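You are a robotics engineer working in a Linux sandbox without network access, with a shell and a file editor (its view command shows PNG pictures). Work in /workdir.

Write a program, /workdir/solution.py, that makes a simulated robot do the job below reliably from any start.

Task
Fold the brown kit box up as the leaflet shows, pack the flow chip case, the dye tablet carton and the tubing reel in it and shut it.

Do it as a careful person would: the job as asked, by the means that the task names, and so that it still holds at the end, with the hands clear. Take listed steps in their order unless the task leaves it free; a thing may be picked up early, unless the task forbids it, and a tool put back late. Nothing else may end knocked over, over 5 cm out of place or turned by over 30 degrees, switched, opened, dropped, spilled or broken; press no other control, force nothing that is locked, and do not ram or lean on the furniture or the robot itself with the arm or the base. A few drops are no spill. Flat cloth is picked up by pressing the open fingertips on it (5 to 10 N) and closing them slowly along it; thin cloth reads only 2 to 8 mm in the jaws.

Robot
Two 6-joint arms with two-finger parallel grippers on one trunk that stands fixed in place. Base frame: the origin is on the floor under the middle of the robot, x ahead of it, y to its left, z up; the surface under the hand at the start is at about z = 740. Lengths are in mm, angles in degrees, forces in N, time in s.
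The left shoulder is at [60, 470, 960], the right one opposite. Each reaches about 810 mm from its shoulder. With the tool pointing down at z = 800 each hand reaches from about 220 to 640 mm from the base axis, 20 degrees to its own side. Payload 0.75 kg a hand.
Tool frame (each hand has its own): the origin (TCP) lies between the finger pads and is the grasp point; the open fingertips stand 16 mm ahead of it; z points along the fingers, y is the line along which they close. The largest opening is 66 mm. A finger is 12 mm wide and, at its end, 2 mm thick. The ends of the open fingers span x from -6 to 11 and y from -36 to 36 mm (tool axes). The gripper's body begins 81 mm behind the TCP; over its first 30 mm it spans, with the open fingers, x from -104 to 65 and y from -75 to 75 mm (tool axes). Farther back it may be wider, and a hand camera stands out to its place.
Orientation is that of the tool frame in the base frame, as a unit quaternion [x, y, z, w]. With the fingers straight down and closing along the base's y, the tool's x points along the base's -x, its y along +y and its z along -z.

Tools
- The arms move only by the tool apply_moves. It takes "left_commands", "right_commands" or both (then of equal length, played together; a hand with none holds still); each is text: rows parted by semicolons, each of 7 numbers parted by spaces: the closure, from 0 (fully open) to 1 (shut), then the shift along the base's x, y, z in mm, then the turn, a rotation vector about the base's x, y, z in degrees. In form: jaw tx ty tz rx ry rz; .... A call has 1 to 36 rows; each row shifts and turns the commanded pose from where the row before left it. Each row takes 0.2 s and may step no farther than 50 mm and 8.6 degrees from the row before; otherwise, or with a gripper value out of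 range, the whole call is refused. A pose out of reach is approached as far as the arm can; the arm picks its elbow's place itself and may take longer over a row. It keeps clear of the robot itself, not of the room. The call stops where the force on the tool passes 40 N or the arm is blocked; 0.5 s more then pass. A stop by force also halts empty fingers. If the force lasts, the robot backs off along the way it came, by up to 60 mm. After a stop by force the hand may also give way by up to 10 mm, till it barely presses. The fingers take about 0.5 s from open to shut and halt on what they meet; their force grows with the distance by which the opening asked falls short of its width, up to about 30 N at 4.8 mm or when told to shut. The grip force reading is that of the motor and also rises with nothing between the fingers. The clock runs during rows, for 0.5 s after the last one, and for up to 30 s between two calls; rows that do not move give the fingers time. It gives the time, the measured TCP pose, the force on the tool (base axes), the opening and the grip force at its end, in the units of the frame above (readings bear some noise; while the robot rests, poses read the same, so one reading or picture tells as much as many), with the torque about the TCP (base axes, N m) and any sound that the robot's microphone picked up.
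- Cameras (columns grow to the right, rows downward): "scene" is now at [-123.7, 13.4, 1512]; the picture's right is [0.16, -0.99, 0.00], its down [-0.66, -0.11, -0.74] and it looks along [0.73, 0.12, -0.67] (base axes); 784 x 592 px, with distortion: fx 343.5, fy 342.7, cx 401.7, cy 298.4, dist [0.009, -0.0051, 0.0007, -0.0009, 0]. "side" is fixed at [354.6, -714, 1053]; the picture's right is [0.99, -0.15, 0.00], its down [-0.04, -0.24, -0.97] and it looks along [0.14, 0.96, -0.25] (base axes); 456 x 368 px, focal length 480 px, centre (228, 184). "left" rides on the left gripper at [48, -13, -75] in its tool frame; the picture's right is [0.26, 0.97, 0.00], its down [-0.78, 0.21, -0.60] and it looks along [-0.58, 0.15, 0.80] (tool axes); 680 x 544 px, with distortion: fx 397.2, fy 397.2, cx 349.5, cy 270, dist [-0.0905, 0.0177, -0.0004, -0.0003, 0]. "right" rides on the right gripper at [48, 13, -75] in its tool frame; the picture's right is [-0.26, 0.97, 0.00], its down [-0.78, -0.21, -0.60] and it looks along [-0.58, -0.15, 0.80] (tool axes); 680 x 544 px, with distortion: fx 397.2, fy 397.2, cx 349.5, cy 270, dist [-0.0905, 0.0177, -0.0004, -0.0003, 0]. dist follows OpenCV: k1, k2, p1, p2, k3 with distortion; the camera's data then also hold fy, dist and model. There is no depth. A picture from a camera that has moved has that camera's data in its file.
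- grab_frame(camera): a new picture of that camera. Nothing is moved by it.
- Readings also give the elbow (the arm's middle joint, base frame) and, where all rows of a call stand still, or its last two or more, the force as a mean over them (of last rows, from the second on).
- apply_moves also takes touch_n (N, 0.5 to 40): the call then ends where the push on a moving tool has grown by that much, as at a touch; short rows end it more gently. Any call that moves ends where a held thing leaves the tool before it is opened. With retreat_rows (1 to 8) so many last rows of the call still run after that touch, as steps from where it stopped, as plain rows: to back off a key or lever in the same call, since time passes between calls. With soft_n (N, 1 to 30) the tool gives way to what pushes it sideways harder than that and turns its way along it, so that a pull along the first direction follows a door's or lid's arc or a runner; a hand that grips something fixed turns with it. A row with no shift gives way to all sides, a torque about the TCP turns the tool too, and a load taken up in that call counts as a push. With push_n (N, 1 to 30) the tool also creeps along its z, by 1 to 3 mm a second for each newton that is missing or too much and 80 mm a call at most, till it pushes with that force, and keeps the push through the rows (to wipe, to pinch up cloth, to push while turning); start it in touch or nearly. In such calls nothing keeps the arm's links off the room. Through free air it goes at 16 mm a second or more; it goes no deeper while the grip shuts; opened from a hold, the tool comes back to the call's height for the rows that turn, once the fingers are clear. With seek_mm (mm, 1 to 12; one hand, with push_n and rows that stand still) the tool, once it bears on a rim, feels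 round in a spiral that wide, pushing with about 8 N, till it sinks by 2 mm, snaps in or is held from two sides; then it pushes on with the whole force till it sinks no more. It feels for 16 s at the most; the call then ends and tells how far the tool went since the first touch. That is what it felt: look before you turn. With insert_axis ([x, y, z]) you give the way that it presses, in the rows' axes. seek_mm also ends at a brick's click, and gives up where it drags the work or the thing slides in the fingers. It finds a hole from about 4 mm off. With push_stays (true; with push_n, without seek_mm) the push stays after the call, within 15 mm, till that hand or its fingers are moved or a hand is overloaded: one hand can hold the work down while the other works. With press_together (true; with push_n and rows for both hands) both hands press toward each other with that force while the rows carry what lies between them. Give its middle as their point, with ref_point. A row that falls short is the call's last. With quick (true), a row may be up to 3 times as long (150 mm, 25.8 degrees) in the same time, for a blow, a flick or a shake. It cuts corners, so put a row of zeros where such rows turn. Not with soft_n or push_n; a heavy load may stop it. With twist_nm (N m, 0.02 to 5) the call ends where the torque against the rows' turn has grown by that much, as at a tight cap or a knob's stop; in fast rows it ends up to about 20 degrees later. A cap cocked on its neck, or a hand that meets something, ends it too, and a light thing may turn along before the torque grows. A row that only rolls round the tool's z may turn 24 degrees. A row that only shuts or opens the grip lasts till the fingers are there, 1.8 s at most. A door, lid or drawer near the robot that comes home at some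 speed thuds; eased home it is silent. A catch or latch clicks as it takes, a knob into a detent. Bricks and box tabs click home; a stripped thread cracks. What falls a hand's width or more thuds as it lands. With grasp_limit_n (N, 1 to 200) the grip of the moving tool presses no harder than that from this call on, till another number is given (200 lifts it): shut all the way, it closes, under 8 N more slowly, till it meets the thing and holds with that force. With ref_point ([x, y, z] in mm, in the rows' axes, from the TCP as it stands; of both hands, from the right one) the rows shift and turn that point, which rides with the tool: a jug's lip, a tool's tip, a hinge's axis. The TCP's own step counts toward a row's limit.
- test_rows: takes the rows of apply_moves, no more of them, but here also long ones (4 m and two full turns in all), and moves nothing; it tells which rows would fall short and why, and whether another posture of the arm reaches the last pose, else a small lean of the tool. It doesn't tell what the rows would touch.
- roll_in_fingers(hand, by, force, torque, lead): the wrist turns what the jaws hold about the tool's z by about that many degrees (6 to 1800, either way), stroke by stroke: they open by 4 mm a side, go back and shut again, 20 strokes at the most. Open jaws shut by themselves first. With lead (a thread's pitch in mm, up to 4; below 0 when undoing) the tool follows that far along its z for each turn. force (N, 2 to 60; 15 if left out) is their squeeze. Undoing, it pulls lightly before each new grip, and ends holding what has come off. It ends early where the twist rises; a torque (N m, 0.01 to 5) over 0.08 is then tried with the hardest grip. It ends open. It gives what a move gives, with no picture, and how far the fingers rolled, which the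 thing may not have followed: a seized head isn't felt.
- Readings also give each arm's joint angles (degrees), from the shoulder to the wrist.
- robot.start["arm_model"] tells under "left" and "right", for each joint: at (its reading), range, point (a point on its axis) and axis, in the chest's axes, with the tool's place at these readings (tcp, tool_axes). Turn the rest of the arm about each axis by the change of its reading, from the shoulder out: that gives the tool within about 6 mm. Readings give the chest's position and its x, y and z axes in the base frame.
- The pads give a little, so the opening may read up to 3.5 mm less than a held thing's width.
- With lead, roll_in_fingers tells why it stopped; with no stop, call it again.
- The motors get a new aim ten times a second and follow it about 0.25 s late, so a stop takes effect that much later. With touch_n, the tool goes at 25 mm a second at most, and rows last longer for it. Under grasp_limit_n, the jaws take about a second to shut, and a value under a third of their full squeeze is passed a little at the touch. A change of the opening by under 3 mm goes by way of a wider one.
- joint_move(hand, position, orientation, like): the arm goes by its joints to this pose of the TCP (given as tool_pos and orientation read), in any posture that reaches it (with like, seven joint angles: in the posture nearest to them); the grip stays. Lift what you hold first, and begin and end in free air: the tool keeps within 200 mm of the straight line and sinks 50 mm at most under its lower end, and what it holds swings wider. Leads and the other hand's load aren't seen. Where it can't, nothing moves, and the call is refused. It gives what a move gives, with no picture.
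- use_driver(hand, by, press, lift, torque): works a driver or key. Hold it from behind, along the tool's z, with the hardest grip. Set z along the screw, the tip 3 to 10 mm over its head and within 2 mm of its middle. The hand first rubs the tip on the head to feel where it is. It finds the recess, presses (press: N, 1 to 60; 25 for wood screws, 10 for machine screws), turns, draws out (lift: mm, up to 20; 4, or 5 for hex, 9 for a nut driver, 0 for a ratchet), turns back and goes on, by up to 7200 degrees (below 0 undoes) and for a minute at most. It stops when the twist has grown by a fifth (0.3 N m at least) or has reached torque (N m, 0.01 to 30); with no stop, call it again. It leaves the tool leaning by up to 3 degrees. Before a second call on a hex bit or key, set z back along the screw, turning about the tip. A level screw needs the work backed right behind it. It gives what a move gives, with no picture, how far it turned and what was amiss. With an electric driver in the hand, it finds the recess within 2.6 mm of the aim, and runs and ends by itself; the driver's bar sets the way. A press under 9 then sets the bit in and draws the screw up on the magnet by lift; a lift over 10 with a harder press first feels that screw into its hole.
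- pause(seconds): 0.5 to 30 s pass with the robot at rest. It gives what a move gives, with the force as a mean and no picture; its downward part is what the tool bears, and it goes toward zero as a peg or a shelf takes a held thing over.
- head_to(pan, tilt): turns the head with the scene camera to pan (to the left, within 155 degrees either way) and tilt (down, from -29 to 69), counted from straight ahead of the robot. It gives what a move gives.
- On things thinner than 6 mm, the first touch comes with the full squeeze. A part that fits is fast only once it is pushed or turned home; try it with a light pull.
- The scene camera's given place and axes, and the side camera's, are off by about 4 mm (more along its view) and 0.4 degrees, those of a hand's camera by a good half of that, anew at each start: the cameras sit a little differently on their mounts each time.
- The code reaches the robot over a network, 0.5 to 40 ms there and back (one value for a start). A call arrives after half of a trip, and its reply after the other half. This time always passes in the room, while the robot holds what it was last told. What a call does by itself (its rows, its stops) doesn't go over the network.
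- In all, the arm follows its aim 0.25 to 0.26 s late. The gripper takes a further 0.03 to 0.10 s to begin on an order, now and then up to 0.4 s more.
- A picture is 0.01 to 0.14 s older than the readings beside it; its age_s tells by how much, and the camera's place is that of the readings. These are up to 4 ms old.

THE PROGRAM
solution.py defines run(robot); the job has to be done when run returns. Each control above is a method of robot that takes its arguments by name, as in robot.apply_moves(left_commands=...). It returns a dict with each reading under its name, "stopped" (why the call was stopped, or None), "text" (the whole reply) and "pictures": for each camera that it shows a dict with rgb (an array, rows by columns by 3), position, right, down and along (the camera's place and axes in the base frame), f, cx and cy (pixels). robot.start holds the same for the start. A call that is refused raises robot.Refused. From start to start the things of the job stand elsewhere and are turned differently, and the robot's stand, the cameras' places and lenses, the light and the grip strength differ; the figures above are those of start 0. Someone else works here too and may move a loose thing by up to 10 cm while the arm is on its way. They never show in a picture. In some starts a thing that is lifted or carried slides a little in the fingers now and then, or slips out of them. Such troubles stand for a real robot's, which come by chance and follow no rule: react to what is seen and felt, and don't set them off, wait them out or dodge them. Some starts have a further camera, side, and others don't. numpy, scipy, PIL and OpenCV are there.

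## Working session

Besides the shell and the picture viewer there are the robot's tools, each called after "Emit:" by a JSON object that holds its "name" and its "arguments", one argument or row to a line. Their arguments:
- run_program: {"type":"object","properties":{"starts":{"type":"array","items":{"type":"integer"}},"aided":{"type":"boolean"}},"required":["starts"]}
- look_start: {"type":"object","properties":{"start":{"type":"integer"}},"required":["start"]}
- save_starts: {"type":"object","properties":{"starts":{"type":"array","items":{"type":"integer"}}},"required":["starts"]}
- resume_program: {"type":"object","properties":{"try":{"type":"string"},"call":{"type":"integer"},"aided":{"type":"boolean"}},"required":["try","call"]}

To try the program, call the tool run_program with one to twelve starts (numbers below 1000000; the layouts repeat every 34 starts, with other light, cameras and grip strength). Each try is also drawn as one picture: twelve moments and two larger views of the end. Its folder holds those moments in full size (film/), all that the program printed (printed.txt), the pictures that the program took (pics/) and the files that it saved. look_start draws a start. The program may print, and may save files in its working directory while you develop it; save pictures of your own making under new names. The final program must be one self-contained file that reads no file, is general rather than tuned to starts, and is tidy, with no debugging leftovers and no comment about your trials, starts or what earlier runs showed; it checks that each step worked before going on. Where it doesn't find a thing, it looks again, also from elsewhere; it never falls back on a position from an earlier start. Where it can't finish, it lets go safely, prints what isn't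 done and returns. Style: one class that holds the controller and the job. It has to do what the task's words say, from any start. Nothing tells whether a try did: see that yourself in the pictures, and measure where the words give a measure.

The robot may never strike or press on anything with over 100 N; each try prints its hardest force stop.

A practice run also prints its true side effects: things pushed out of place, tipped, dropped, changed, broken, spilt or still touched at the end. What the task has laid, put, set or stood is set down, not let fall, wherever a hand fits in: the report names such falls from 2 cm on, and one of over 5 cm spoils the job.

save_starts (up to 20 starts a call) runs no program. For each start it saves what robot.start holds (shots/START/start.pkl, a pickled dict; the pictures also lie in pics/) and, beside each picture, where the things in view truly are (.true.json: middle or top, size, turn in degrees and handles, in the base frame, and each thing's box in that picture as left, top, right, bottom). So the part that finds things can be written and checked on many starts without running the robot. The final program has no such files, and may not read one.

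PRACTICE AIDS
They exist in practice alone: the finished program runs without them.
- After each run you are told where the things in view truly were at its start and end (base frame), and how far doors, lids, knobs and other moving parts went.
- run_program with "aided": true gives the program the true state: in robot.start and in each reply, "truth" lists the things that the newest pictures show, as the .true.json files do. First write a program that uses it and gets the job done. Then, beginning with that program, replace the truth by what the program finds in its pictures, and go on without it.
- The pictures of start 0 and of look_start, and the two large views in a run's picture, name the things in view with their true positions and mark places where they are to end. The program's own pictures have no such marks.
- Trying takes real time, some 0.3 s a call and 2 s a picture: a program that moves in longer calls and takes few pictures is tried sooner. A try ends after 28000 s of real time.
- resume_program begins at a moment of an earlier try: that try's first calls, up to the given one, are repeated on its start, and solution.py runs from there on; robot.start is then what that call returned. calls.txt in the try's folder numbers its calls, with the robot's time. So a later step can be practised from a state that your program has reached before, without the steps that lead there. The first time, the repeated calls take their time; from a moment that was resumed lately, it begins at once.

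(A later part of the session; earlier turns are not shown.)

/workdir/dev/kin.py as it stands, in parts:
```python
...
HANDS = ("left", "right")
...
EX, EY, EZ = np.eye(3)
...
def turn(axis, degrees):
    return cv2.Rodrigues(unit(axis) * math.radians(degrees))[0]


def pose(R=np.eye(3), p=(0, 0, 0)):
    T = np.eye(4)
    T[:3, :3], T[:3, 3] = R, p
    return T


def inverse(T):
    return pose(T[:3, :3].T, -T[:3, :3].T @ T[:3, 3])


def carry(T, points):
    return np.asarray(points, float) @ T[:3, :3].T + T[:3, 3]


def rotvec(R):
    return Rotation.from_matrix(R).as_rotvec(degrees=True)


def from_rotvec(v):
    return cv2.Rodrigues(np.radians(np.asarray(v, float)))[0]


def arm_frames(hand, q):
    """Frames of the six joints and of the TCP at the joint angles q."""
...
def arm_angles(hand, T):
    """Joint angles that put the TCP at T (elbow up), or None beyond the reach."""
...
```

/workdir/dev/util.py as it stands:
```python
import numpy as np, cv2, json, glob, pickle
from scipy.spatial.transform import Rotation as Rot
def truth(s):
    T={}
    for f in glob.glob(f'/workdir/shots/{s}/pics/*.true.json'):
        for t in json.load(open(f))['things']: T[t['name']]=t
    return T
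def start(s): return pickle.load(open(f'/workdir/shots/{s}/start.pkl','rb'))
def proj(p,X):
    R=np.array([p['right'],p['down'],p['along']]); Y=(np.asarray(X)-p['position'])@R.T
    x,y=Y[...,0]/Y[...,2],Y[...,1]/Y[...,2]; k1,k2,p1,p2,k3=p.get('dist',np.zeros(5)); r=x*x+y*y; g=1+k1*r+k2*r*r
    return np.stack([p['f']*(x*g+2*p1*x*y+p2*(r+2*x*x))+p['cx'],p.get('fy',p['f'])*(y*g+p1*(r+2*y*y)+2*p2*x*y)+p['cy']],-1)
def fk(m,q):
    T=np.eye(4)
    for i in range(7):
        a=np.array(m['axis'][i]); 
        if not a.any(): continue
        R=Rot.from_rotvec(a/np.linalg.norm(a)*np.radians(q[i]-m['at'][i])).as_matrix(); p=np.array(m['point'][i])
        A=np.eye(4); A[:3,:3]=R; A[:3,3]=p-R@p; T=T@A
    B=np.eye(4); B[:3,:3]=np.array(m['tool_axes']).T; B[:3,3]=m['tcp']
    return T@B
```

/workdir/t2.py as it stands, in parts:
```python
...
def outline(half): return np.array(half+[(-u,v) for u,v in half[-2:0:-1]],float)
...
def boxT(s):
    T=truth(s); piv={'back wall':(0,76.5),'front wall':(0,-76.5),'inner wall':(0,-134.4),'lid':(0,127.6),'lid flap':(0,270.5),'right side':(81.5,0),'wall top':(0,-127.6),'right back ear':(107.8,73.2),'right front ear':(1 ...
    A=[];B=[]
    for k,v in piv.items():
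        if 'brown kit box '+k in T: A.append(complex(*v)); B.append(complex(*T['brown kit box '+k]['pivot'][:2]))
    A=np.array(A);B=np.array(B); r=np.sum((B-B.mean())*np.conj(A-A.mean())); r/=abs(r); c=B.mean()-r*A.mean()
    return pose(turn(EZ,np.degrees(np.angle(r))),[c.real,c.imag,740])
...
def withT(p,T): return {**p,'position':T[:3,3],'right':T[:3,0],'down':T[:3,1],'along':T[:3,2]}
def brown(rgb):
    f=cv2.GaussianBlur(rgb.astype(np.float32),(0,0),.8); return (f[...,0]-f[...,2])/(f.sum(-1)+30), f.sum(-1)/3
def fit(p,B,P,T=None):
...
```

View /workdir/pics/a.png

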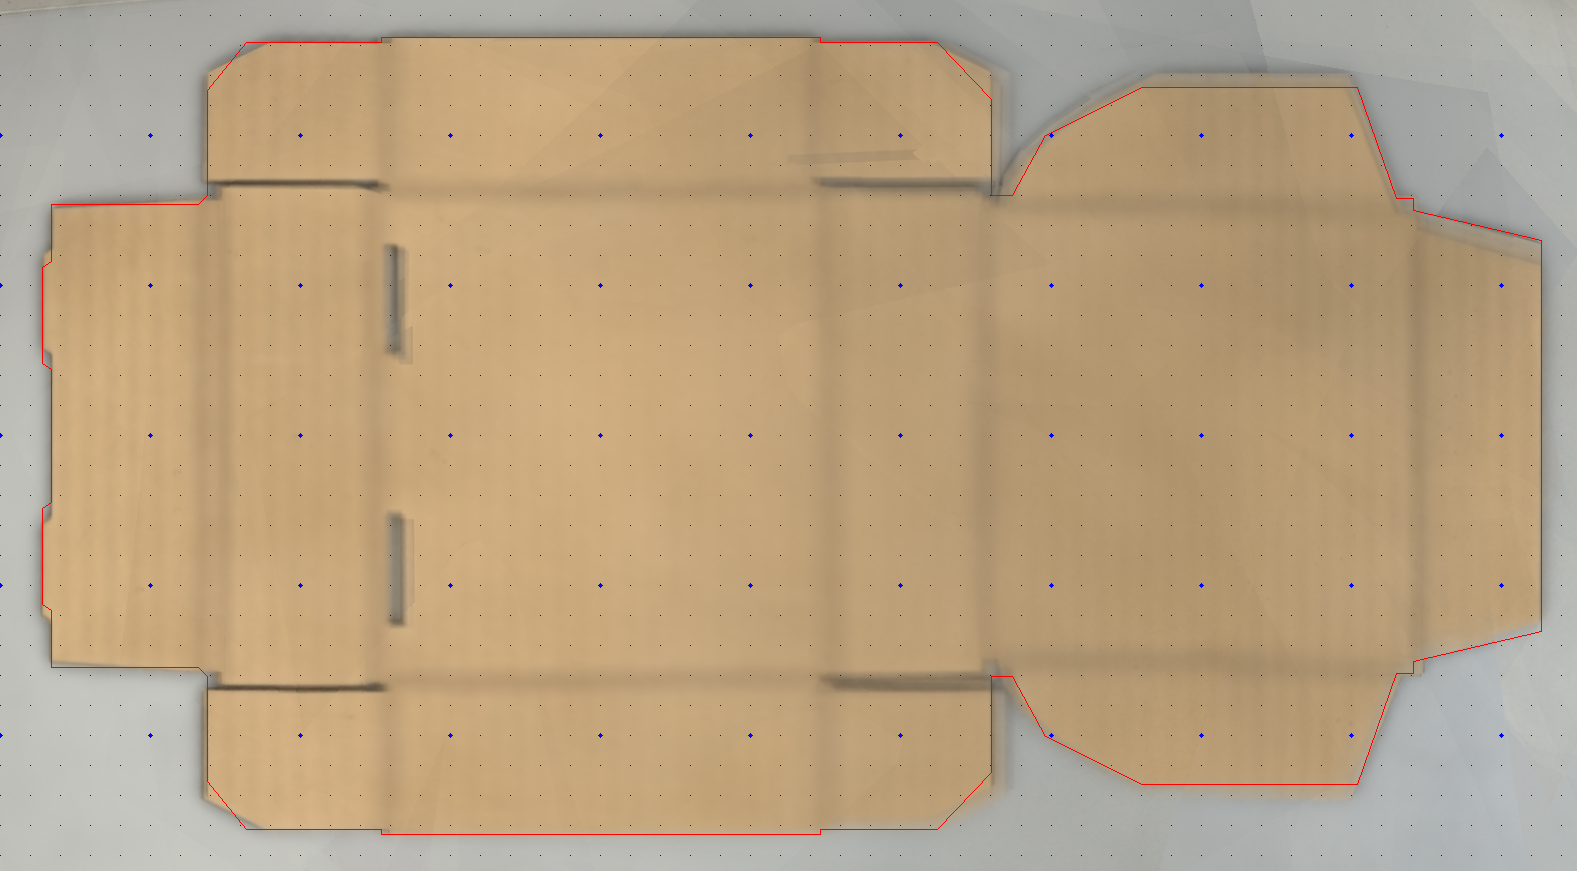

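```bash
cd /workdir; cat > half.py <<'E'
half=[(0,-183.5),(27,-183.5),(29,-186),(60,-186),(62,-183.5),(76,-183.5),(79,-134),(84,-133),(121,-133),(131.5,-111),(131.5,-73),(132.7,-73),(132.7,73),(131.5,73),(131.5,110),(121,132),(84,132),(79,133),(92,140),(107,158),(120,186),(120,250),(79,265),(79,270.5),(72,270.5),(60,315),(0,315)]
E
cat > t3.py <<'E'
from t2 import *
import t2
exec(open('half.py').read())
from scipy.sparse import lil_matrix
H0=np.array(half,float)
def samp(P,P0,step=4):
    X=[];N=[]
    for a,b,a0,b0 in zip(P,np.roll(P,-1,0),P0,np.roll(P0,-1,0)):
        L=np.linalg.norm(b0-a0)
        if L<9: continue
        t=np.arange(3,L-2.9,step)/L; d=(b0-a0)/L
        X.append(np.c_[a+t[:,None]*(b-a),t*0+3]); N.append(np.tile([d[1],-d[0],0],(len(t),1)))
    return np.vstack(X),np.vstack(N)
P0=outline(half); data=[]
for s in (2,8):
    B=boxT(s)
    for h,C,r,p in pickle.load(open(f'runs/005_start{s}/log.pkl','rb')):
        T,n,e,sd=fit(p,B,P0)
        if n>140 and e<.8 and h!='scene':
            br,lum=brown(p['rgb']); ok=cv2.erode((cv2.morphologyEx((lum>85).astype(np.uint8),cv2.MORPH_CLOSE,np.ones((9,9)))),np.ones((7,7)))
            data.append([p,inverse(B)@T,br*(lum*3+30)/500,ok])
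print(len(data)); Hc=H0.copy()
for it in range(5):
    X,N=samp(outline(list(map(tuple,Hc))),P0)
    dX=[]
    for j in range(Hc.size):
        H2=Hc.copy().ravel(); H2[j]+=1; dX.append(samp(outline(list(map(tuple,H2.reshape(-1,2)))),P0)[0]-X)
    dX=np.array(dX); A=np.eye(Hc.size)*.05; b=(H0-Hc).ravel()*.05; back=[]; es=[]
    for j in (22,24,0,2*len(H0)-2): A[j,j]+=1e6
    for D in data:
        p,T,rb,ok=D; q=withT(p,T); uv=proj(q,X); tt=proj(q,X+np.cross([0,0,1],N))-uv; n=np.stack([-tt[:,1],tt[:,0]],1); n/=np.linalg.norm(n,axis=1,keepdims=True); n*=np.sign(((proj(q,X+N)-uv)*n).sum(1))[:,None]
        ts=np.arange(-7,7.01,.5); S=uv[:,None]+ts[None,:,None]*n[:,None]
        v=map_coordinates(rb,[S[...,1],S[...,0]],order=1,mode='nearest'); m=map_coordinates(ok,[S[...,1],S[...,0]],order=0,cval=0)
        g=(v[:,:-4]-v[:,4:])*m[:,2:-2]; k=g[:,1:-1].argmax(1)+1; i=np.arange(len(k)); a,bb,c=g[i,k-1],g[i,k],g[i,k+1]
        off=ts[2:-2][k]+.25*(a-c)/np.minimum(a-2*bb+c,-1e-6); good=(bb>.035)&(a<=bb)&(c<=bb)&(carry(inverse(T),X)[:,2]>.6*np.linalg.norm(X-T[:3,3],axis=1))
        e=off[good]; w=1/(1+(e/.7)**2); es+=list(abs(e)); Xg=X[good]
        Jc=np.array([((proj(withT(p,T@pose(from_rotvec(x[3:]),x[:3])),Xg)-uv[good])*n[good]).sum(1)/.01 for x in np.eye(6)*.01]).T
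        Jx=np.array([((proj(q,Xg+d[good]*.01)-uv[good])*n[good]).sum(1)/.01 for d in dX]).T
        Ci=np.linalg.inv(Jc.T*w@Jc); Wm=Jc.T*w@Jx; A+=Jx.T*w@Jx-Wm.T@Ci@Wm; b+=Jx.T*w@e-Wm.T@Ci@(Jc.T*w@e); back.append((Ci,Wm,Jc.T*w@e))
    dx=np.linalg.solve(A,b); Hc+=dx.reshape(-1,2)
    for D,(Ci,Wm,g) in zip(data,back):
        x=Ci@(g-Wm@dx); D[1]=D[1]@pose(from_rotvec(x[3:]),x[:3])
    print(np.median(es))
print(Hc.round(1).tolist()); open('half.py','w').write('half='+str([tuple(v) for v in Hc.round(1).tolist()]))
E
python3 t3.py; python3 t2.py; cat > t4.py <<'E'
from t2 import *
res=pickle.load(open('fit.pkl','rb'))
for s,h,C,r,T0,T,n,e,sd in res:
    if h=='scene': print(s,h,T[:3,3]-T0[:3,3],rotvec(T[:3,:3]@T0[:3,:3].T)); continue
    if n<140 or sd>.6: continue
    Tr=pose(Rotation.from_quat(r[h+'_orientation']).as_matrix(),r[h+'_tool_pos']); Tt=T@inverse(T0)@Tr
    print(s,h[0],'read-cmd',(Tr[:3,3]-C[:3,3]).round(1),'true-read',(Tt[:3,3]-Tr[:3,3]).round(1),rotvec(Tt[:3,:3]@Tr[:3,:3].T).round(1),'tool',((Tt[:3,3]-Tr[:3,3])@Tr[:3,:3]).round(1),rotvec(Tr[:3,:3].T@Tt[:3,:3]).round(1))
E
python3 t4.py | awk 'NR%2==1'
```

```text
75
0.2191173955798149
0.07583704590797424
0.07488299161195755
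0.07507044076919556
0.0749792717397213
[[0.0, -182.9], [27.0, -182.9], [29.0, -185.9], [60.0, -185.9], [62.0, -182.9], [76.0, -182.9], [78.9, -134.0], [84.0, -132.6], [120.7, -132.6], [130.9, -112.4], [130.7, -73.0], [132.7, -73.0], [132.7, 72.9], [130.7, 73.0], [130.8, 112.7], [120.7, 132.9], [84.0, 132.9], [78.3, 134.2], [92.9, 140.6], [106.4, 156.1], [120.2, 181.8], [120.2, 248.5], [78.9, 264.8], [79.0, 270.5], [72.8, 270.7], [60.6, 314.7], [-0.0, 314.7]]
[(np.int64(336), 0.05), (np.int64(223), 0.07), (np.int64(298), 0.05), (np.int64(208), 0.08), (np.int64(223), 0.07), (np.int64(143), 0.08), (np.int64(178), 0.1), (np.int64(208), 0.08), (np.int64(236), 0.08), (np.int64(161), 0.07), (np.int64(191), 0.05), (np.int64(146), 0.06), (np.int64(237), 0.05), (np.int64(114), 0.06), (np.int64(299), 0.07), (np.int64(336), 0.05), (np.int64(166), 0.09), (np.int64(210), 0.08), (np.int64(226), 0.08), (np.int64(164), 0.08), (np.int64(256), 0.07), (np.int64(247), 0.09), (np.int64(294), 0.07), (np.int64(119), 0.1), (np.int64(314), 0.08), (np.int64(150), 0.1), (np.int64(63), 0.07), (np.int64(244), 0.09), (np.int64(168), 0.09), (np.int64(303), 0.08)]
2 scene [-0.65 -0.26  8.72] [0.25 0.03 0.22]
2 l read-cmd [-2.2  2.9 -5. ] true-read [ 1.  -0.3  1. ] [-2.1  3.5  3.6] tool [-0.5  0.9 -1. ] [ 3.9 -1.5 -3.6]
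2 r read-cmd [-0.4  2.5 -1.4] true-read [3.8 0.1 1.5] [ 1.6 -0.8  0.3] tool [-3.4 -1.4 -1.8] [-1.  -1.4 -0.8]
2 r read-cmd [ 3.4 -3.5  7.9] true-read [-2.7 -4.1 -3.4] [-0.4  0.7  0.2] tool [-0.8  5.9  0.2] [-0.6 -0.5 -0.3]
8 l read-cmd [-2.1  2.7 -0.2] true-read [-0.1 -3.7 -0.1] [-0.5  0.1  1.3] tool [-3.5 -1.1  0.4] [ 0.1 -0.5 -1.3]
8 l read-cmd [-2.   5.2 -4.3] true-read [-0.5 -3.3 -0.8] [-0.6  0.1  1.3] tool [-3.3 -0.1  1. ] [-0.1 -0.7 -1.3]
8 r read-cmd [-4.3 -3.6  0.2] true-read [-0.2 -2.  -1.5] [-0.9  0.3 -1.2] tool [ 2.1 -0.9  1.1] [0.1 0.4 1.4]
```

View /workdir/pics/a.png

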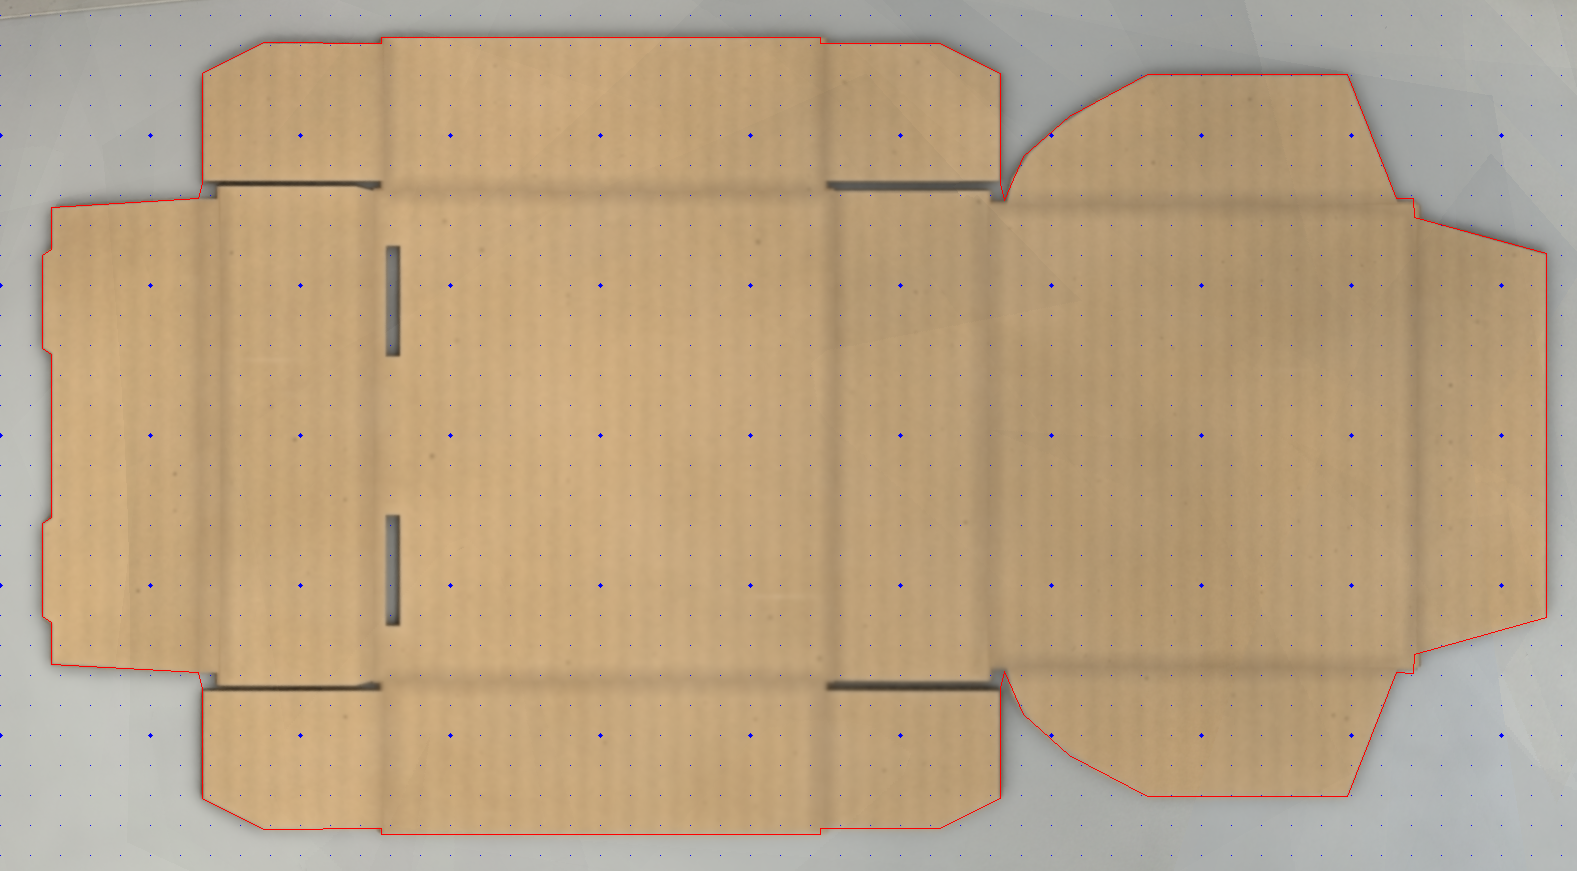

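```bash
cd /workdir; cat > t4.py <<'E'
from t2 import *
res=pickle.load(open('fit.pkl','rb'))
def grav(h,q):
    F=arm_frames(h,q); ms=[(1,[20,0,200],.8),(2,[0,0,110],.32),(3,[0,0,-50],.41),(4,[0,0,45],.11),(5,[0,0,90],.6)]
    t=np.zeros(6); ax=[EZ,EY,EY,EZ,EY,EZ]
    for j,c,m in ms:
        P=carry(F[j],c)
        for i in range(j+1): t[i]+=np.cross((P-F[i][:3,3])/1000,[0,0,-9.81*m])@(F[i][:3,:3]@ax[i])
    return t
if __name__=='__main__':
  for S in (2,8):
    for H in HANDS:
        D=[];prev=None
        for s,h,C,r,T0,T,n,e,sd in res:
            if s!=S or h!=H: continue
            Tr=pose(Rotation.from_quat(r[h+'_orientation']).as_matrix(),r[h+'_tool_pos']); Tt=T@inverse(T0)@Tr; q=arm_angles(h,Tr)
            if n>=140 and sd<2.5 and e<.15: D.append((q,Tr,Tt,grav(h,q),arm_angles(h,C)-q,np.sign(q-prev) if prev is not None else q*0))
            prev=q
        if S==2 and H=='left':
            for q,Tr,Tt,g,e,dr in D: print((Tt[:3,3]-Tr[:3,3]).round(1),'dq',(arm_angles(H,Tt)-q).round(1),'g',g.round(2),'cmd-q',e.round(1),dr)
        def err(x,use):
            o=[]
            for q,Tr,Tt,g,e,dr in D:
                T=arm_frames(H,q+x[:6]+x[12:18]*g*use[0]+x[18:24]*np.tanh(g/.05)*use[1]+x[24:30]*dr*use[2])[-1]@pose(from_rotvec(x[9:12]),x[6:9])
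                o.append(np.r_[T[:3,3]-Tt[:3,3],3*rotvec(T[:3,:3]@Tt[:3,:3].T)])
            return np.array(o)
        print(S,H,len(D),'raw',np.sqrt((err(np.zeros(30),[0,0,0])**2).mean(0)))
        for use in ([0,0,0],[1,0,0],[1,1,1]):
            r=least_squares(lambda x:np.r_[err(x,use).ravel(),x*.2],np.zeros(30)); print(use,np.sqrt((err(r.x,use)**2).mean(0)))
        print(r.x.reshape(-1,6))
E
python3 t4.py
```

```text
[ 1.3 -0.8  1.5] dq [ 1.9  0.8 -1.3 -4.4  1.8  0.4] g [0.   5.47 3.14 0.03 0.04 0.  ] cmd-q [-0.9  0.6 -0.7  1.3 -0.8 -0.7] [-0.  0.  0. -0.  0.  0.]
[ 2.6 -0.3  6.3] dq [ 2.   0.7 -1.1 -4.1  1.9  0.3] g [ 0.    6.76  3.18  0.2  -0.17  0.  ] cmd-q [-0.6  0.9 -1.5  0.2  0.6 -0.1] [-1.  1. -1. -1.  1. -1.]
[-1.8  2.3 -0.6] dq [ 1.7  0.8 -1.5 -4.3  2.  -0. ] g [ 0.    8.14  3.34 -0.09 -0.1   0.  ] cmd-q [-0.8 -1.4  2.1  1.  -2.2 -0.2] [-1.  1. -1.  1.  1.  1.]
[-1.9 -0.4  0.5] dq [ 1.5  0.7 -1.3 -4.3  2.  -0.1] g [ 0.    7.55  3.24 -0.03 -0.04  0.  ] cmd-q [-0.2 -2.2  1.5  0.9 -2.1 -0.2] [ 1. -1.  1. -1. -1.  1.]
[ 1.  -0.3  1. ] dq [ 1.8  0.8 -1.4 -4.4  2.   0.3] g [ 0.    6.38  2.97  0.01 -0.01  0.  ] cmd-q [-0.5 -0.6 -0.   1.1 -0.7 -1.1] [-1. -1.  1. -1. -1. -1.]
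[ 1.2 -2.7  5.4] dq [ 1.8  0.8 -1.2 -4.2  1.9  0.1] g [ 0.    6.29  3.08  0.14 -0.17  0.  ] cmd-q [-0.1 -1.3 -0.1  0.6 -0.4 -0.2] [ 1. -1. -1. -1.  1. -1.]
[-0.2  0.6  1.3] dq [ 1.7  0.6 -1.2 -4.4  2.   0.1] g [0.   7.17 3.18 0.01 0.02 0.  ] cmd-q [-0.8 -0.4  0.7  1.2 -1.9 -0.7] [-1.  1. -1.  1. -1.  1.]
[1.9 4.8 1. ] dq [ 2.2  0.1 -0.4 -4.2  1.4  0.6] g [ 0.    7.09  3.12 -0.03 -0.06  0.  ] cmd-q [-0.  -0.4 -0.9 -0.2  0.4 -0.2] [-1. -1. -1.  1.  1. -1.]
[3.4 5.9 3.8] dq [ 2.1 -0.2  0.2 -4.2  1.3  0.5] g [ 0.    8.37  3.4   0.09 -0.03 -0.  ] cmd-q [ 0.6  1.  -2.1 -0.8  0.6 -0.1] [ 1.  1. -1. -1.  1. -1.]
[-1.4 -1.4  3.8] dq [ 1.4  0.8 -1.6 -4.3  2.2 -0.3] g [ 0.    8.13  3.25  0.06 -0.14 -0.  ] cmd-q [-0.2 -2.   2.4  0.7 -2.5  0.1] [ 1.  1. -1.  1.  1.  1.]
[ 1.9 -2.3  3.6] dq [ 1.9  0.8 -1.3 -4.3  1.9  0.3] g [ 0.    5.88  3.    0.1  -0.07 -0.  ] cmd-q [-0.7 -1.1  0.2  0.9 -0.5 -0.8] [-1. -1.  1. -1. -1. -1.]
[-0.1  2.7  0. ] dq [ 1.8  0.6 -1.3 -4.2  1.8  0.1] g [ 0.    7.77  3.37 -0.06 -0.06 -0.  ] cmd-q [-0.8  0.6 -1.2  1.3  0.1 -0.3] [-1.  1. -1.  1.  1.  1.]
[ 1.4 -0.4  1.8] dq [ 1.6  0.8 -1.5 -4.4  2.1  0.1] g [0.   7.18 3.04 0.04 0.02 0.  ] cmd-q [-0.4 -0.2 -0.   1.2 -0.9 -0.9] [ 1. -1.  1. -1. -1.  1.]
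[5.6 0.3 6.1] dq [ 1.9  0.9 -1.9 -4.3  2.4  0. ] g [ 0.    8.04  3.22  0.19 -0.   -0.  ] cmd-q [-0.4  0.4 -1.4  0.3  0.6 -0.2] [-1.  1. -1. -1.  1. -1.]
[5.1 4.6 7.3] dq [ 2.   0.   0.  -4.4  1.6  0.6] g [ 0.    7.81  3.51  0.29  0.06 -0.  ] cmd-q [-0.3 -1.5  0.4 -1.4 -0.2  1.4] [-1. -1.  1. -1. -1.  1.]
[4.9 2.7 1.8] dq [ 2.3  0.5 -1.  -4.6  1.9  1. ] g [0.   6.02 3.02 0.05 0.1  0.  ] cmd-q [-0.  -0.9 -0.3  0.6  0.3 -0. ] [ 1. -1.  1.  1. -1.  1.]
[1.4 2.3 1.3] dq [ 1.8  0.6 -1.4 -4.2  2.   0.1] g [ 0.    8.18  3.29 -0.01 -0.03  0.  ] cmd-q [-0.6  0.9 -2.3  0.9  1.  -0.1] [-1.  1. -1. -1.  1.  1.]
[-0.5  1.7  0.5] dq [ 1.6  0.7 -1.5 -4.3  2.1  0. ] g [ 0.    8.12  3.38 -0.03  0.01  0.  ] cmd-q [-0.3 -1.4 -0.9  1.2 -0.8 -0.3] [ 1. -1. -1.  1.  1.  1.]
[2.4 0.4 4.2] dq [ 2.   0.8 -1.4 -4.2  2.   0.2] g [ 0.    7.37  3.21  0.1  -0.08  0.  ] cmd-q [-0.7 -1.4 -0.2  0.7  0.1 -0.7] [-1. -1.  1. -1.  1. -1.]
2 left 19 raw [ 2.62  2.55  3.51  6.07 11.5   8.15]
[0, 0, 0] [0.46 0.36 0.32 0.28 0.26 0.11]
[1, 0, 0] [0.45 0.36 0.31 0.28 0.25 0.12]
[1, 1, 1] [0.42 0.35 0.31 0.3  0.25 0.11]
[[ 1.78  0.15 -0.38 -4.21  1.82  0.06]
 [-2.7   1.89  1.03  0.06 -0.06  0.06]
 [-0.   -0.03  0.07 -0.16 -0.2   0.  ]
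 [ 0.    0.15 -0.38  0.02  0.03  0.  ]
 [-0.   -0.   -0.02  0.02  0.   -0.  ]]
2 right 19 raw [2.33 1.9  2.05 5.96 2.56 3.07]
[0, 0, 0] [0.98 0.75 0.65 0.69 0.45 0.25]
[1, 0, 0] [0.87 0.57 0.45 0.52 0.55 0.19]
[1, 1, 1] [0.81 0.53 0.4  0.49 0.51 0.28]
[[-0.72 -0.62  0.33  1.84 -0.77 -1.3 ]
 [-2.29 -0.55  2.13  0.13  0.03 -1.3 ]
 [ 0.    0.07  0.1   1.02 -0.02  0.  ]
 [-0.   -0.62  0.33 -0.05  0.02  0.  ]
 [ 0.06 -0.02 -0.04  0.03 -0.03 -0.02]]
8 left 18 raw [1.06 3.13 0.8  1.57 0.8  3.57]
[0, 0, 0] [0.16 0.16 0.22 0.15 0.09 0.09]
[1, 0, 0] [0.16 0.16 0.21 0.13 0.09 0.09]
[1, 1, 1] [0.15 0.15 0.21 0.14 0.09 0.09]
[[ 0.14 -0.06  0.25 -0.6  -0.12 -0.45]
 [-2.04 -0.71  1.02 -0.23 -0.09 -0.45]
 [-0.    0.02 -0.2  -0.03  0.27  0.  ]
 [-0.   -0.06  0.25 -0.03 -0.02  0.  ]
 [-0.   -0.01 -0.01  0.01  0.01  0.  ]]
8 right 17 raw [1.11 1.7  1.09 1.73 1.65 3.72]
[0, 0, 0] [0.57 0.43 0.32 0.31 0.2  0.21]
[1, 0, 0] [0.54 0.33 0.28 0.23 0.26 0.14]
[1, 1, 1] [0.41 0.25 0.25 0.21 0.3  0.18]
[[-0.09 -0.15  0.12 -0.02 -0.08  0.69]
 [ 1.01 -0.91  1.25  0.02  0.34  0.69]
 [-0.    0.02 -0.01  0.35 -0.15 -0.  ]
 [ 0.   -0.15  0.12  0.01  0.02  0.  ]
 [ 0.04 -0.04 -0.07 -0.01  0.01 -0.03]]
```

```bash
cd /workdir; cat > exp2.py <<'E'
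DOWN=turn(EY,180)
def run(robot):
    s=robot.start
    rd=lambda r,h: pose(Rotation.from_quat(r[h+'_orientation']).as_matrix(),r[h+'_tool_pos'])
    cmd={h:rd(s,h) for h in HANDS}
    log=[]
    def go(h,T,jaw=1,tag='',step=30,**kw):
        d=T[:3,3]-cmd[h][:3,3]; rv=rotvec(T[:3,:3]@cmd[h][:3,:3].T)
        n=int(max(np.linalg.norm(d)/step,np.linalg.norm(rv)/8))+1
        row=' '.join('%.3f'%v for v in [jaw,*(d/n),*(rv/n)])
        r=robot.apply_moves(**{h+'_commands':';'.join([row]*n)},**kw)
        cmd[h]=T; log.append((tag,h,T,r))
        return r
    def by(h,d,**k): return go(h,pose(cmd[h][:3,:3],cmd[h][:3,3]+d),**k)
    h='right'
    go(h,pose(DOWN,[450,-330,800]),tag='go')
    for i in range(5): by(h,[0,0,0],tag='hold')
    for ax in np.eye(3):
        for sg in (1,-1):
            for i in range(10): by(h,ax*2*sg,tag='step')
        for sg in (1,-1):
            by(h,ax*30*sg,tag='big'); by(h,[0,0,0],tag='hold'); by(h,[0,0,0],tag='hold')
    go(h,pose(DOWN,[530,-330,780]),tag='go')
    for i in range(18): by(h,[0,0,-2.5],tag='press')
    for i in range(8): by(h,[0,0,5],tag='lift')
    by(h,[0,0,-40],tag='touch',touch_n=3,step=4)
    by(h,[0,0,0],tag='hold')
    by(h,[0,0,30],tag='up')
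    pickle.dump(log,open('log.pkl','wb'))
E
cat dev/kin.py exp2.py > solution.py
```

```text
(no output)
```

Emit:
{"name": "run_program", "arguments": {
  "starts": [26]
}}

```text
start 26: the program ran to its end; ended at 89 s after 114 calls; force stops 0; side effects: none; picture: runs/006_start26/film.png
truly, at the start (base frame, mm): brown kit box middle [430.0, 128.0, 741.0], turned 155.0 degrees; flow chip case middle [502.0, 433.0, 749.0], turned 110.0 degrees; brown kit box inside top [429.0, 126.0, 743.0], turned 155.0 degrees; dye tablet carton middle [360.0, 366.0, 749.0], turned 30.0 degrees; tubing reel middle [275.0, -269.0, 749.0], turned -154.0 degrees; brown kit box right lid wing middle [257.0, -14.0, 741.0], turned to 0.0 degrees (shut 90.0, open 0.0); brown kit box right back ear middle [290.0, 81.0, 741.0], turned to 0.0 degrees (shut 90.0, open 0.0); brown kit box right front ear middle [377.0, 266.0, 741.0], turned to -0.0 degrees (shut 90.0, open 0.0); brown kit box lid middle [345.0, -53.0, 741.0], turned to 0.0 degrees (shut 90.0, open 0.0); brown kit box back wall middle [387.0, 35.0, 741.0], turned to -0.0 degrees (shut 90.0, open 0.0); brown kit box wall top middle [486.0, 246.0, 741.0], turned to -0.0 degrees (shut 90.0, open 0.0); brown kit box inner wall middle [498.0, 272.0, 741.0], turned to -0.0 degrees (shut 90.0, open 0.0); brown kit box front wall middle [474.0, 220.0, 741.0], turned to -0.0 degrees (shut 90.0, open 0.0); brown kit box lid flap middle [306.0, -136.0, 741.0], turned to 0.0 degrees (shut 90.0, open 0.0); brown kit box right side middle [333.0, 173.0, 741.0], turned to -0.0 degrees (shut 90.0, open 0.0); brown kit box left lid wing middle [431.0, -97.0, 741.0], turned to 0.0 degrees (shut 90.0, open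 0.0)
truly, at the end (base frame, mm): brown kit box middle [430.0, 128.0, 741.0], turned 155.0 degrees; flow chip case middle [502.0, 433.0, 749.0], turned 110.0 degrees; brown kit box inside top [429.0, 126.0, 743.0], turned 155.0 degrees; dye tablet carton middle [360.0, 366.0, 749.0], turned 30.0 degrees; tubing reel middle [275.0, -269.0, 749.0], turned -154.0 degrees; brown kit box left lid wing middle [431.0, -97.0, 741.0], turned to 0.0 degrees (shut 90.0, open 0.0); brown kit box lid flap middle [306.0, -136.0, 741.0], turned to 0.0 degrees (shut 90.0, open 0.0); brown kit box right front ear middle [377.0, 266.0, 741.0], turned to -0.0 degrees (shut 90.0, open 0.0); brown kit box wall top middle [486.0, 246.0, 741.0], turned to -0.0 degrees (shut 90.0, open 0.0); brown kit box inner wall middle [498.0, 272.0, 741.0], turned to -0.0 degrees (shut 90.0, open 0.0); brown kit box front wall middle [474.0, 220.0, 741.0], turned to -0.0 degrees (shut 90.0, open 0.0); brown kit box right side middle [333.0, 173.0, 741.0], turned to -0.0 degrees (shut 90.0, open 0.0); brown kit box left back ear middle [484.0, -10.0, 741.0], turned to 0.0 degrees (shut 90.0, open 0.0); brown kit box lid middle [345.0, -53.0, 741.0], turned to 0.0 degrees (shut 90.0, open 0.0); brown kit box left front ear middle [571.0, 175.0, 741.0], turned to -0.0 degrees (shut 90.0, open 0.0); brown kit box right back ear middle [290.0, 81.0, 741.0], turned to 0.0 degrees (shut 90.0, open 0.0)
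truly, parts that move: brown kit box right lid wing turns from 90 (shut) to 0 (open) degrees: 0 at the start, 0 to 0 on the way, 0 at the end; brown kit box right back ear turns from 90 (shut) to 0 (open) degrees: 0 at the start, 0 to 0 on the way, 0 at the end; brown kit box right front ear turns from 90 (shut) to 0 (open) degrees: -0 at the start, -0 to -0 on the way, -0 at the end; brown kit box lid turns from 90 (shut) to 0 (open) degrees: 0 at the start, 0 to 0 on the way, 0 at the end; brown kit box back wall turns from 90 (shut) to 0 (open) degrees: -0 at the start, -0 to -0 on the way, -0 at the end; brown kit box wall top turns from 90 (shut) to 0 (open) degrees: -0 at the start, -0 to -0 on the way, -0 at the end; brown kit box inner wall turns from 90 (shut) to 0 (open) degrees: -0 at the start, -0 to -0 on the way, -0 at the end; brown kit box front wall turns from 90 (shut) to 0 (open) degrees: -0 at the start, -0 to -0 on the way, -0 at the end
```

```bash
cd /workdir; cat > t5.py <<'E'
from t2 import *
L=pickle.load(open(sorted(glob.glob('runs/*/log.pkl'))[-1],'rb'))
f=lambda v:' '.join('%5.1f'%x for x in v)
for i,(tag,h,C,r) in enumerate(L):
    if 32<=i<58: continue
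    Tr=pose(Rotation.from_quat(r[h+'_orientation']).as_matrix(),r[h+'_tool_pos'])
    print(tag[:4],'%.0f %.0f %.0f'%tuple(C[:3,3]),'|',f(Tr[:3,3]-C[:3,3]),'|',f(arm_angles(h,Tr)-arm_angles(h,C)),'|',f(r[h+'_force']),r['stopped'] or '')
print(L[-3][3]['text'])
E
python3 t5.py | tr -s ' '
```

```text
go 450 -330 800 | -1.1 0.4 9.5 | -0.3 -1.6 0.4 1.0 0.6 -1.0 | 1.1 -0.5 0.5 
hold 450 -330 800 | -1.1 0.5 9.1 | -0.3 -1.5 0.5 1.2 0.5 -1.2 | 0.3 -0.4 1.9 
hold 450 -330 800 | -1.2 0.4 9.0 | -0.3 -1.5 0.5 1.2 0.5 -1.2 | 0.4 0.7 0.7 
hold 450 -330 800 | -1.1 0.4 8.9 | -0.3 -1.4 0.4 1.2 0.6 -1.2 | 1.2 0.4 0.3 
hold 450 -330 800 | -1.2 0.3 8.7 | -0.3 -1.4 0.4 1.1 0.6 -1.0 | 0.4 1.6 0.8 
hold 450 -330 800 | -1.4 0.3 8.6 | -0.3 -1.4 0.5 1.1 0.6 -1.0 | 0.6 1.2 -0.2 
step 452 -330 800 | -4.3 0.0 6.6 | -0.2 -1.4 0.9 1.1 0.4 -1.2 | -2.1 0.2 -0.2 
step 454 -330 800 | -6.7 -0.2 5.8 | -0.1 -1.5 1.3 1.1 0.4 -1.0 | -2.3 -1.0 -0.8 
step 456 -330 800 | -7.6 0.2 5.8 | -0.0 -1.6 1.4 1.1 0.5 -1.0 | -2.5 -0.7 0.8 
step 458 -330 800 | -6.6 -0.5 6.2 | -0.1 -1.6 1.3 1.0 0.5 -1.1 | -2.9 -0.4 0.3 
step 460 -330 800 | -7.1 0.1 5.7 | -0.0 -1.5 1.4 1.0 0.3 -1.1 | -1.8 -1.3 1.3 
step 462 -330 800 | -6.8 -0.7 6.3 | -0.2 -1.6 1.4 1.0 0.4 -1.1 | -2.6 -0.2 0.5 
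step 464 -330 800 | -7.3 -0.4 6.7 | -0.2 -1.7 1.5 1.2 0.4 -1.1 | -2.7 -0.8 0.7 
step 466 -330 800 | -6.9 0.0 5.8 | -0.1 -1.5 1.4 1.2 0.3 -1.1 | -2.6 -0.7 0.7 
step 468 -330 800 | -7.2 -0.3 6.2 | -0.1 -1.6 1.5 1.2 0.3 -1.1 | -2.0 -0.9 0.7 
step 470 -330 800 | -7.9 0.4 5.9 | 0.0 -1.6 1.5 1.1 0.4 -0.9 | -2.7 -1.0 1.1 
step 468 -330 800 | -5.5 0.5 5.9 | -0.1 -1.3 1.0 1.2 0.5 -1.1 | -0.5 0.0 1.7 
step 466 -330 800 | -3.1 0.3 5.7 | -0.3 -1.0 0.4 1.2 0.7 -1.2 | 0.9 0.7 0.7 
step 464 -330 800 | -3.2 -0.4 3.6 | -0.3 -0.8 0.6 1.2 0.4 -1.3 | 1.0 0.5 0.1 
step 462 -330 800 | -3.4 -1.0 1.9 | -0.4 -0.5 0.4 1.2 0.6 -1.3 | 1.6 0.5 -0.9 
step 460 -330 800 | -4.5 -2.1 0.0 | -0.5 -0.3 0.5 1.2 0.7 -1.4 | 2.8 0.2 -1.4 
step 458 -330 800 | -4.1 -2.6 0.6 | -0.6 -0.3 0.4 1.2 0.8 -1.5 | 3.1 1.1 -0.9 
step 456 -330 800 | -3.0 -2.9 0.0 | -0.7 -0.1 0.2 1.2 0.8 -1.6 | 2.9 1.1 -1.4 
step 454 -330 800 | -3.1 -3.3 1.2 | -0.7 -0.3 0.3 1.1 0.8 -1.6 | 3.7 0.7 -1.8 
step 452 -330 800 | -2.9 -4.0 0.1 | -0.8 -0.2 0.3 1.2 0.6 -1.6 | 2.3 0.5 -1.6 
step 450 -330 800 | -2.5 -4.5 0.2 | -0.9 -0.2 0.3 1.2 0.7 -1.7 | 2.4 0.4 -1.8 
big 480 -330 800 | -8.1 -0.6 5.8 | -0.2 -1.7 1.8 1.2 0.1 -1.0 | -2.6 -0.2 0.6 
hold 480 -330 800 | -7.4 -0.1 5.4 | -0.1 -1.6 1.6 1.1 0.1 -0.9 | -3.0 -0.7 0.5 
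hold 480 -330 800 | -7.3 -0.1 5.5 | -0.1 -1.6 1.6 1.1 0.2 -0.9 | -2.7 -0.1 0.1 
big 450 -330 800 | -2.7 -4.3 1.1 | -0.9 -0.3 0.3 1.2 0.8 -1.6 | 2.6 0.1 -1.9 
hold 450 -330 800 | -3.7 -4.4 1.1 | -0.8 -0.4 0.5 1.2 0.7 -1.6 | 1.7 0.1 -1.9 
hold 450 -330 800 | -3.8 -4.4 1.1 | -0.8 -0.5 0.6 1.2 0.7 -1.6 | 2.3 0.2 -1.6 
step 450 -330 802 | -5.0 -0.4 0.7 | -0.3 -0.5 0.8 1.2 0.3 -1.2 | 2.5 0.4 -1.6 
step 450 -330 804 | -5.6 -0.8 0.1 | -0.3 -0.4 0.7 1.2 0.5 -1.2 | 2.1 1.1 -1.7 
step 450 -330 806 | -6.6 -1.0 -0.2 | -0.2 -0.4 0.8 1.1 0.7 -1.1 | 0.9 0.5 -1.7 
step 450 -330 808 | -6.9 -1.1 -0.3 | -0.2 -0.4 0.9 1.1 0.6 -1.1 | 1.1 0.4 -1.3 
step 450 -330 810 | -7.3 -1.3 -0.4 | -0.2 -0.5 1.0 1.1 0.5 -1.1 | -0.1 0.9 -1.5 
step 450 -330 812 | -7.3 -1.4 -1.2 | -0.3 -0.4 1.0 1.1 0.4 -1.1 | 1.1 0.3 -1.2 
step 450 -330 814 | -8.0 -1.5 -1.6 | -0.3 -0.3 1.0 1.3 0.5 -1.3 | 0.1 0.3 -2.4 
step 450 -330 816 | -8.5 -1.8 -2.5 | -0.3 -0.2 1.1 1.1 0.6 -1.1 | 0.2 0.0 -1.6 
step 450 -330 818 | -9.1 -1.8 -2.7 | -0.2 -0.3 1.2 1.1 0.5 -1.0 | 0.4 0.9 -1.4 
step 450 -330 820 | -9.1 -1.8 -2.6 | -0.2 -0.3 1.2 1.1 0.5 -1.0 | 0.7 0.9 -1.0 
step 450 -330 818 | -8.8 -1.8 -0.4 | -0.3 -0.6 1.2 1.2 0.7 -1.1 | 0.5 0.4 -0.8 
step 450 -330 816 | -8.0 -1.6 1.7 | -0.3 -0.8 1.0 1.1 0.9 -1.1 | 0.1 0.4 -0.2 
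step 450 -330 814 | -6.8 -1.3 3.7 | -0.3 -1.0 0.9 1.1 0.9 -1.1 | -0.9 -0.4 -1.2 
step 450 -330 812 | -5.2 -0.8 5.6 | -0.3 -1.3 0.9 1.2 0.7 -1.2 | -1.1 0.7 1.0 
step 450 -330 810 | -4.4 -0.6 7.6 | -0.3 -1.5 0.8 1.1 0.8 -1.1 | -1.7 -0.2 0.7 
step 450 -330 808 | -3.8 -0.5 8.0 | -0.3 -1.5 0.8 1.2 0.7 -1.2 | 0.6 -0.6 1.1 
step 450 -330 806 | -2.7 -0.1 9.7 | -0.4 -1.7 0.7 1.3 0.7 -1.3 | 1.7 0.6 1.7 
step 450 -330 804 | -2.8 0.2 10.2 | -0.3 -1.8 0.8 1.2 0.6 -1.2 | -0.2 0.4 0.3 
step 450 -330 802 | -2.3 -0.1 10.1 | -0.3 -1.8 0.8 1.2 0.5 -1.2 | 0.4 0.9 0.6 
step 450 -330 800 | -2.1 0.3 10.4 | -0.3 -1.8 0.6 1.2 0.7 -1.2 | 0.9 0.0 1.4 
big 450 -330 830 | -9.7 -2.1 -2.5 | -0.3 -0.4 1.3 1.2 0.6 -1.3 | -0.7 0.3 -1.6 
hold 450 -330 830 | -9.7 -2.1 -2.3 | -0.3 -0.4 1.3 1.2 0.6 -1.3 | -0.5 -0.3 -2.0 
hold 450 -330 830 | -9.5 -2.1 -2.1 | -0.3 -0.4 1.3 1.2 0.6 -1.2 | -1.0 -0.2 -1.2 
big 450 -330 800 | -1.9 0.0 9.8 | -0.4 -1.7 0.6 1.2 0.6 -1.3 | 0.1 0.4 0.8 
hold 450 -330 800 | -1.8 0.0 9.4 | -0.3 -1.7 0.7 1.2 0.4 -1.2 | 0.3 0.6 1.7 
hold 450 -330 800 | -1.7 0.1 9.3 | -0.4 -1.6 0.6 1.2 0.6 -1.3 | 0.0 -0.5 0.6 
go 530 -330 780 | -9.0 0.2 4.1 | -0.1 -1.6 2.2 1.2 -0.2 -0.7 | -2.8 -1.5 0.7 
pres 530 -330 778 | -7.7 0.4 4.0 | -0.1 -1.3 1.7 1.2 0.2 -0.8 | -2.7 -0.7 0.5 
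pres 530 -330 775 | -7.1 0.4 5.1 | -0.1 -1.4 1.6 1.2 0.2 -0.8 | -2.0 -0.8 1.3 
pres 530 -330 772 | -7.6 0.1 4.4 | -0.1 -1.4 1.7 1.2 0.2 -0.8 | -3.7 -1.1 0.9 
pres 530 -330 770 | -7.6 0.2 4.2 | -0.1 -1.3 1.6 1.3 0.4 -0.9 | -2.8 -0.4 1.7 
pres 530 -330 768 | -6.0 0.7 6.0 | -0.1 -1.5 1.5 1.2 0.1 -1.0 | -1.0 -0.3 0.5 
pres 530 -330 765 | -6.1 0.2 5.2 | -0.2 -1.3 1.5 1.1 0.2 -0.9 | -2.5 0.1 0.5 
pres 530 -330 762 | -5.9 0.3 5.8 | -0.1 -1.4 1.5 1.1 0.1 -0.9 | -2.1 -0.7 1.1 
pres 530 -330 760 | -5.4 0.6 6.0 | -0.2 -1.4 1.5 1.2 0.0 -1.0 | -1.7 0.0 0.8 
pres 530 -330 758 | -5.3 0.4 6.3 | -0.2 -1.5 1.5 1.2 0.0 -0.9 | -1.6 0.2 0.3 
pres 530 -330 755 | -5.6 0.4 6.3 | -0.2 -1.5 1.5 1.3 0.2 -0.9 | -1.6 0.1 1.4 
pres 530 -330 752 | -5.0 0.3 6.5 | -0.2 -1.5 1.4 1.2 0.1 -0.9 | -0.9 0.8 0.8 
pres 530 -330 750 | -5.3 0.2 6.6 | -0.2 -1.5 1.6 1.2 0.1 -1.0 | -1.5 0.3 1.0 
pres 530 -330 748 | -5.1 0.1 7.9 | -0.2 -1.7 1.5 1.2 0.2 -1.0 | -2.7 -0.9 2.6 
pres 530 -330 745 | -5.1 0.1 10.3 | -0.2 -2.0 1.5 1.2 0.5 -1.0 | -4.7 -0.8 6.0 
pres 530 -330 742 | -5.0 0.1 12.7 | -0.2 -2.2 1.5 1.2 0.8 -1.0 | -6.0 -0.9 10.8 
pres 530 -330 740 | -4.9 0.0 15.1 | -0.2 -2.5 1.5 1.2 1.0 -1.0 | -7.6 -2.1 14.6 
pres 530 -330 738 | -4.8 0.0 17.5 | -0.2 -2.8 1.6 1.2 1.3 -1.0 | -9.6 -3.3 19.1 
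pres 530 -330 735 | -4.8 0.0 19.9 | -0.2 -3.1 1.6 1.2 1.6 -1.0 | -13.9 -2.8 22.8 
lift 530 -330 740 | -4.8 0.0 15.0 | -0.2 -2.5 1.5 1.2 1.1 -1.0 | -10.8 -1.9 19.3 
lift 530 -330 745 | -4.9 0.0 10.2 | -0.2 -1.9 1.5 1.2 0.5 -1.0 | -6.5 -0.9 12.5 
lift 530 -330 750 | -5.0 0.1 5.3 | -0.2 -1.3 1.3 1.3 0.1 -1.0 | -1.9 0.8 6.7 
lift 530 -330 755 | -6.3 -0.2 0.6 | -0.2 -0.7 1.3 1.2 -0.1 -1.0 | -0.4 0.4 0.2 
lift 530 -330 760 | -8.0 -0.8 -4.5 | -0.2 -0.1 1.4 1.3 -0.2 -1.0 | 1.2 0.1 -1.4 
lift 530 -330 765 | -9.1 -1.0 -6.2 | -0.2 0.1 1.2 1.3 0.1 -1.0 | 0.4 0.5 -1.4 
lift 530 -330 770 | -9.4 -0.8 -5.8 | -0.2 0.0 1.3 1.3 0.1 -0.9 | 1.1 0.9 -2.8 
lift 530 -330 775 | -9.4 -1.3 -6.1 | -0.3 0.0 1.4 1.3 0.1 -1.1 | 0.9 -0.1 -2.2 
touc 530 -330 735 | -5.5 -0.2 20.5 | -0.2 -3.1 1.4 1.2 2.1 -1.0 | -1.4 0.1 0.1 stopped in row 10 (right hand): the force on the tool changed by as much as was asked; the commanded pose now lies on the row's line, as far along as the tool got
hold 530 -330 735 | -5.5 -0.2 20.5 | -0.2 -3.1 1.4 1.2 2.1 -1.0 | -0.7 0.0 0.1 
up 530 -330 765 | -8.3 -0.8 12.0 | -0.2 -2.0 1.3 1.3 1.9 -1.1 | 0.9 0.7 -1.2 
time_s: 86.9
left_tool_pos: [371.8, 298.1, 1040.9]
left_orientation: [0.002, 1.0, 0.004, -0.009]
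left_force: [0.6, -0.7, 0.1]
left_wrist_torque: [-0.01, -0.01, 0.0]
left_opening: 66.0
left_finger_force: 0.1
left_joint angles: [28.8, 0.2, 0.0, 93.4, 0.1, 87.5, 28.6]
left_elbow: [113.1, 441.0, 1260.0]
right_tool_pos: [524.5, -330.2, 755.5]
right_orientation: [0.0, 1.0, 0.007, -0.006]
right_force: [-1.4, 0.1, 0.1]
right_wrist_torque: [0.0, -0.05, 0.02]
right_opening: 0.0
right_finger_force: 25.6
right_joint angles: [16.3, 43.2, 0.0, 84.4, 1.3, 52.9, 15.5]
right_elbow: [299.1, -400.1, 1137.9]
right joints allow a turn about the tool's z of: [160.0, -190.0]
chest position: [0.1, -0.0, 960.1]
chest axes: [[1.0, 0.0, 0.0], [0.0, 1.0, 0.0], [0.0, 0.0, 1.0]]
head pan, tilt: [-3.6, 47.6]
stopped in row 10 (right hand): the force on the tool changed by as much as was asked; the commanded pose now lies on the row's line, as far along as the tool got
```

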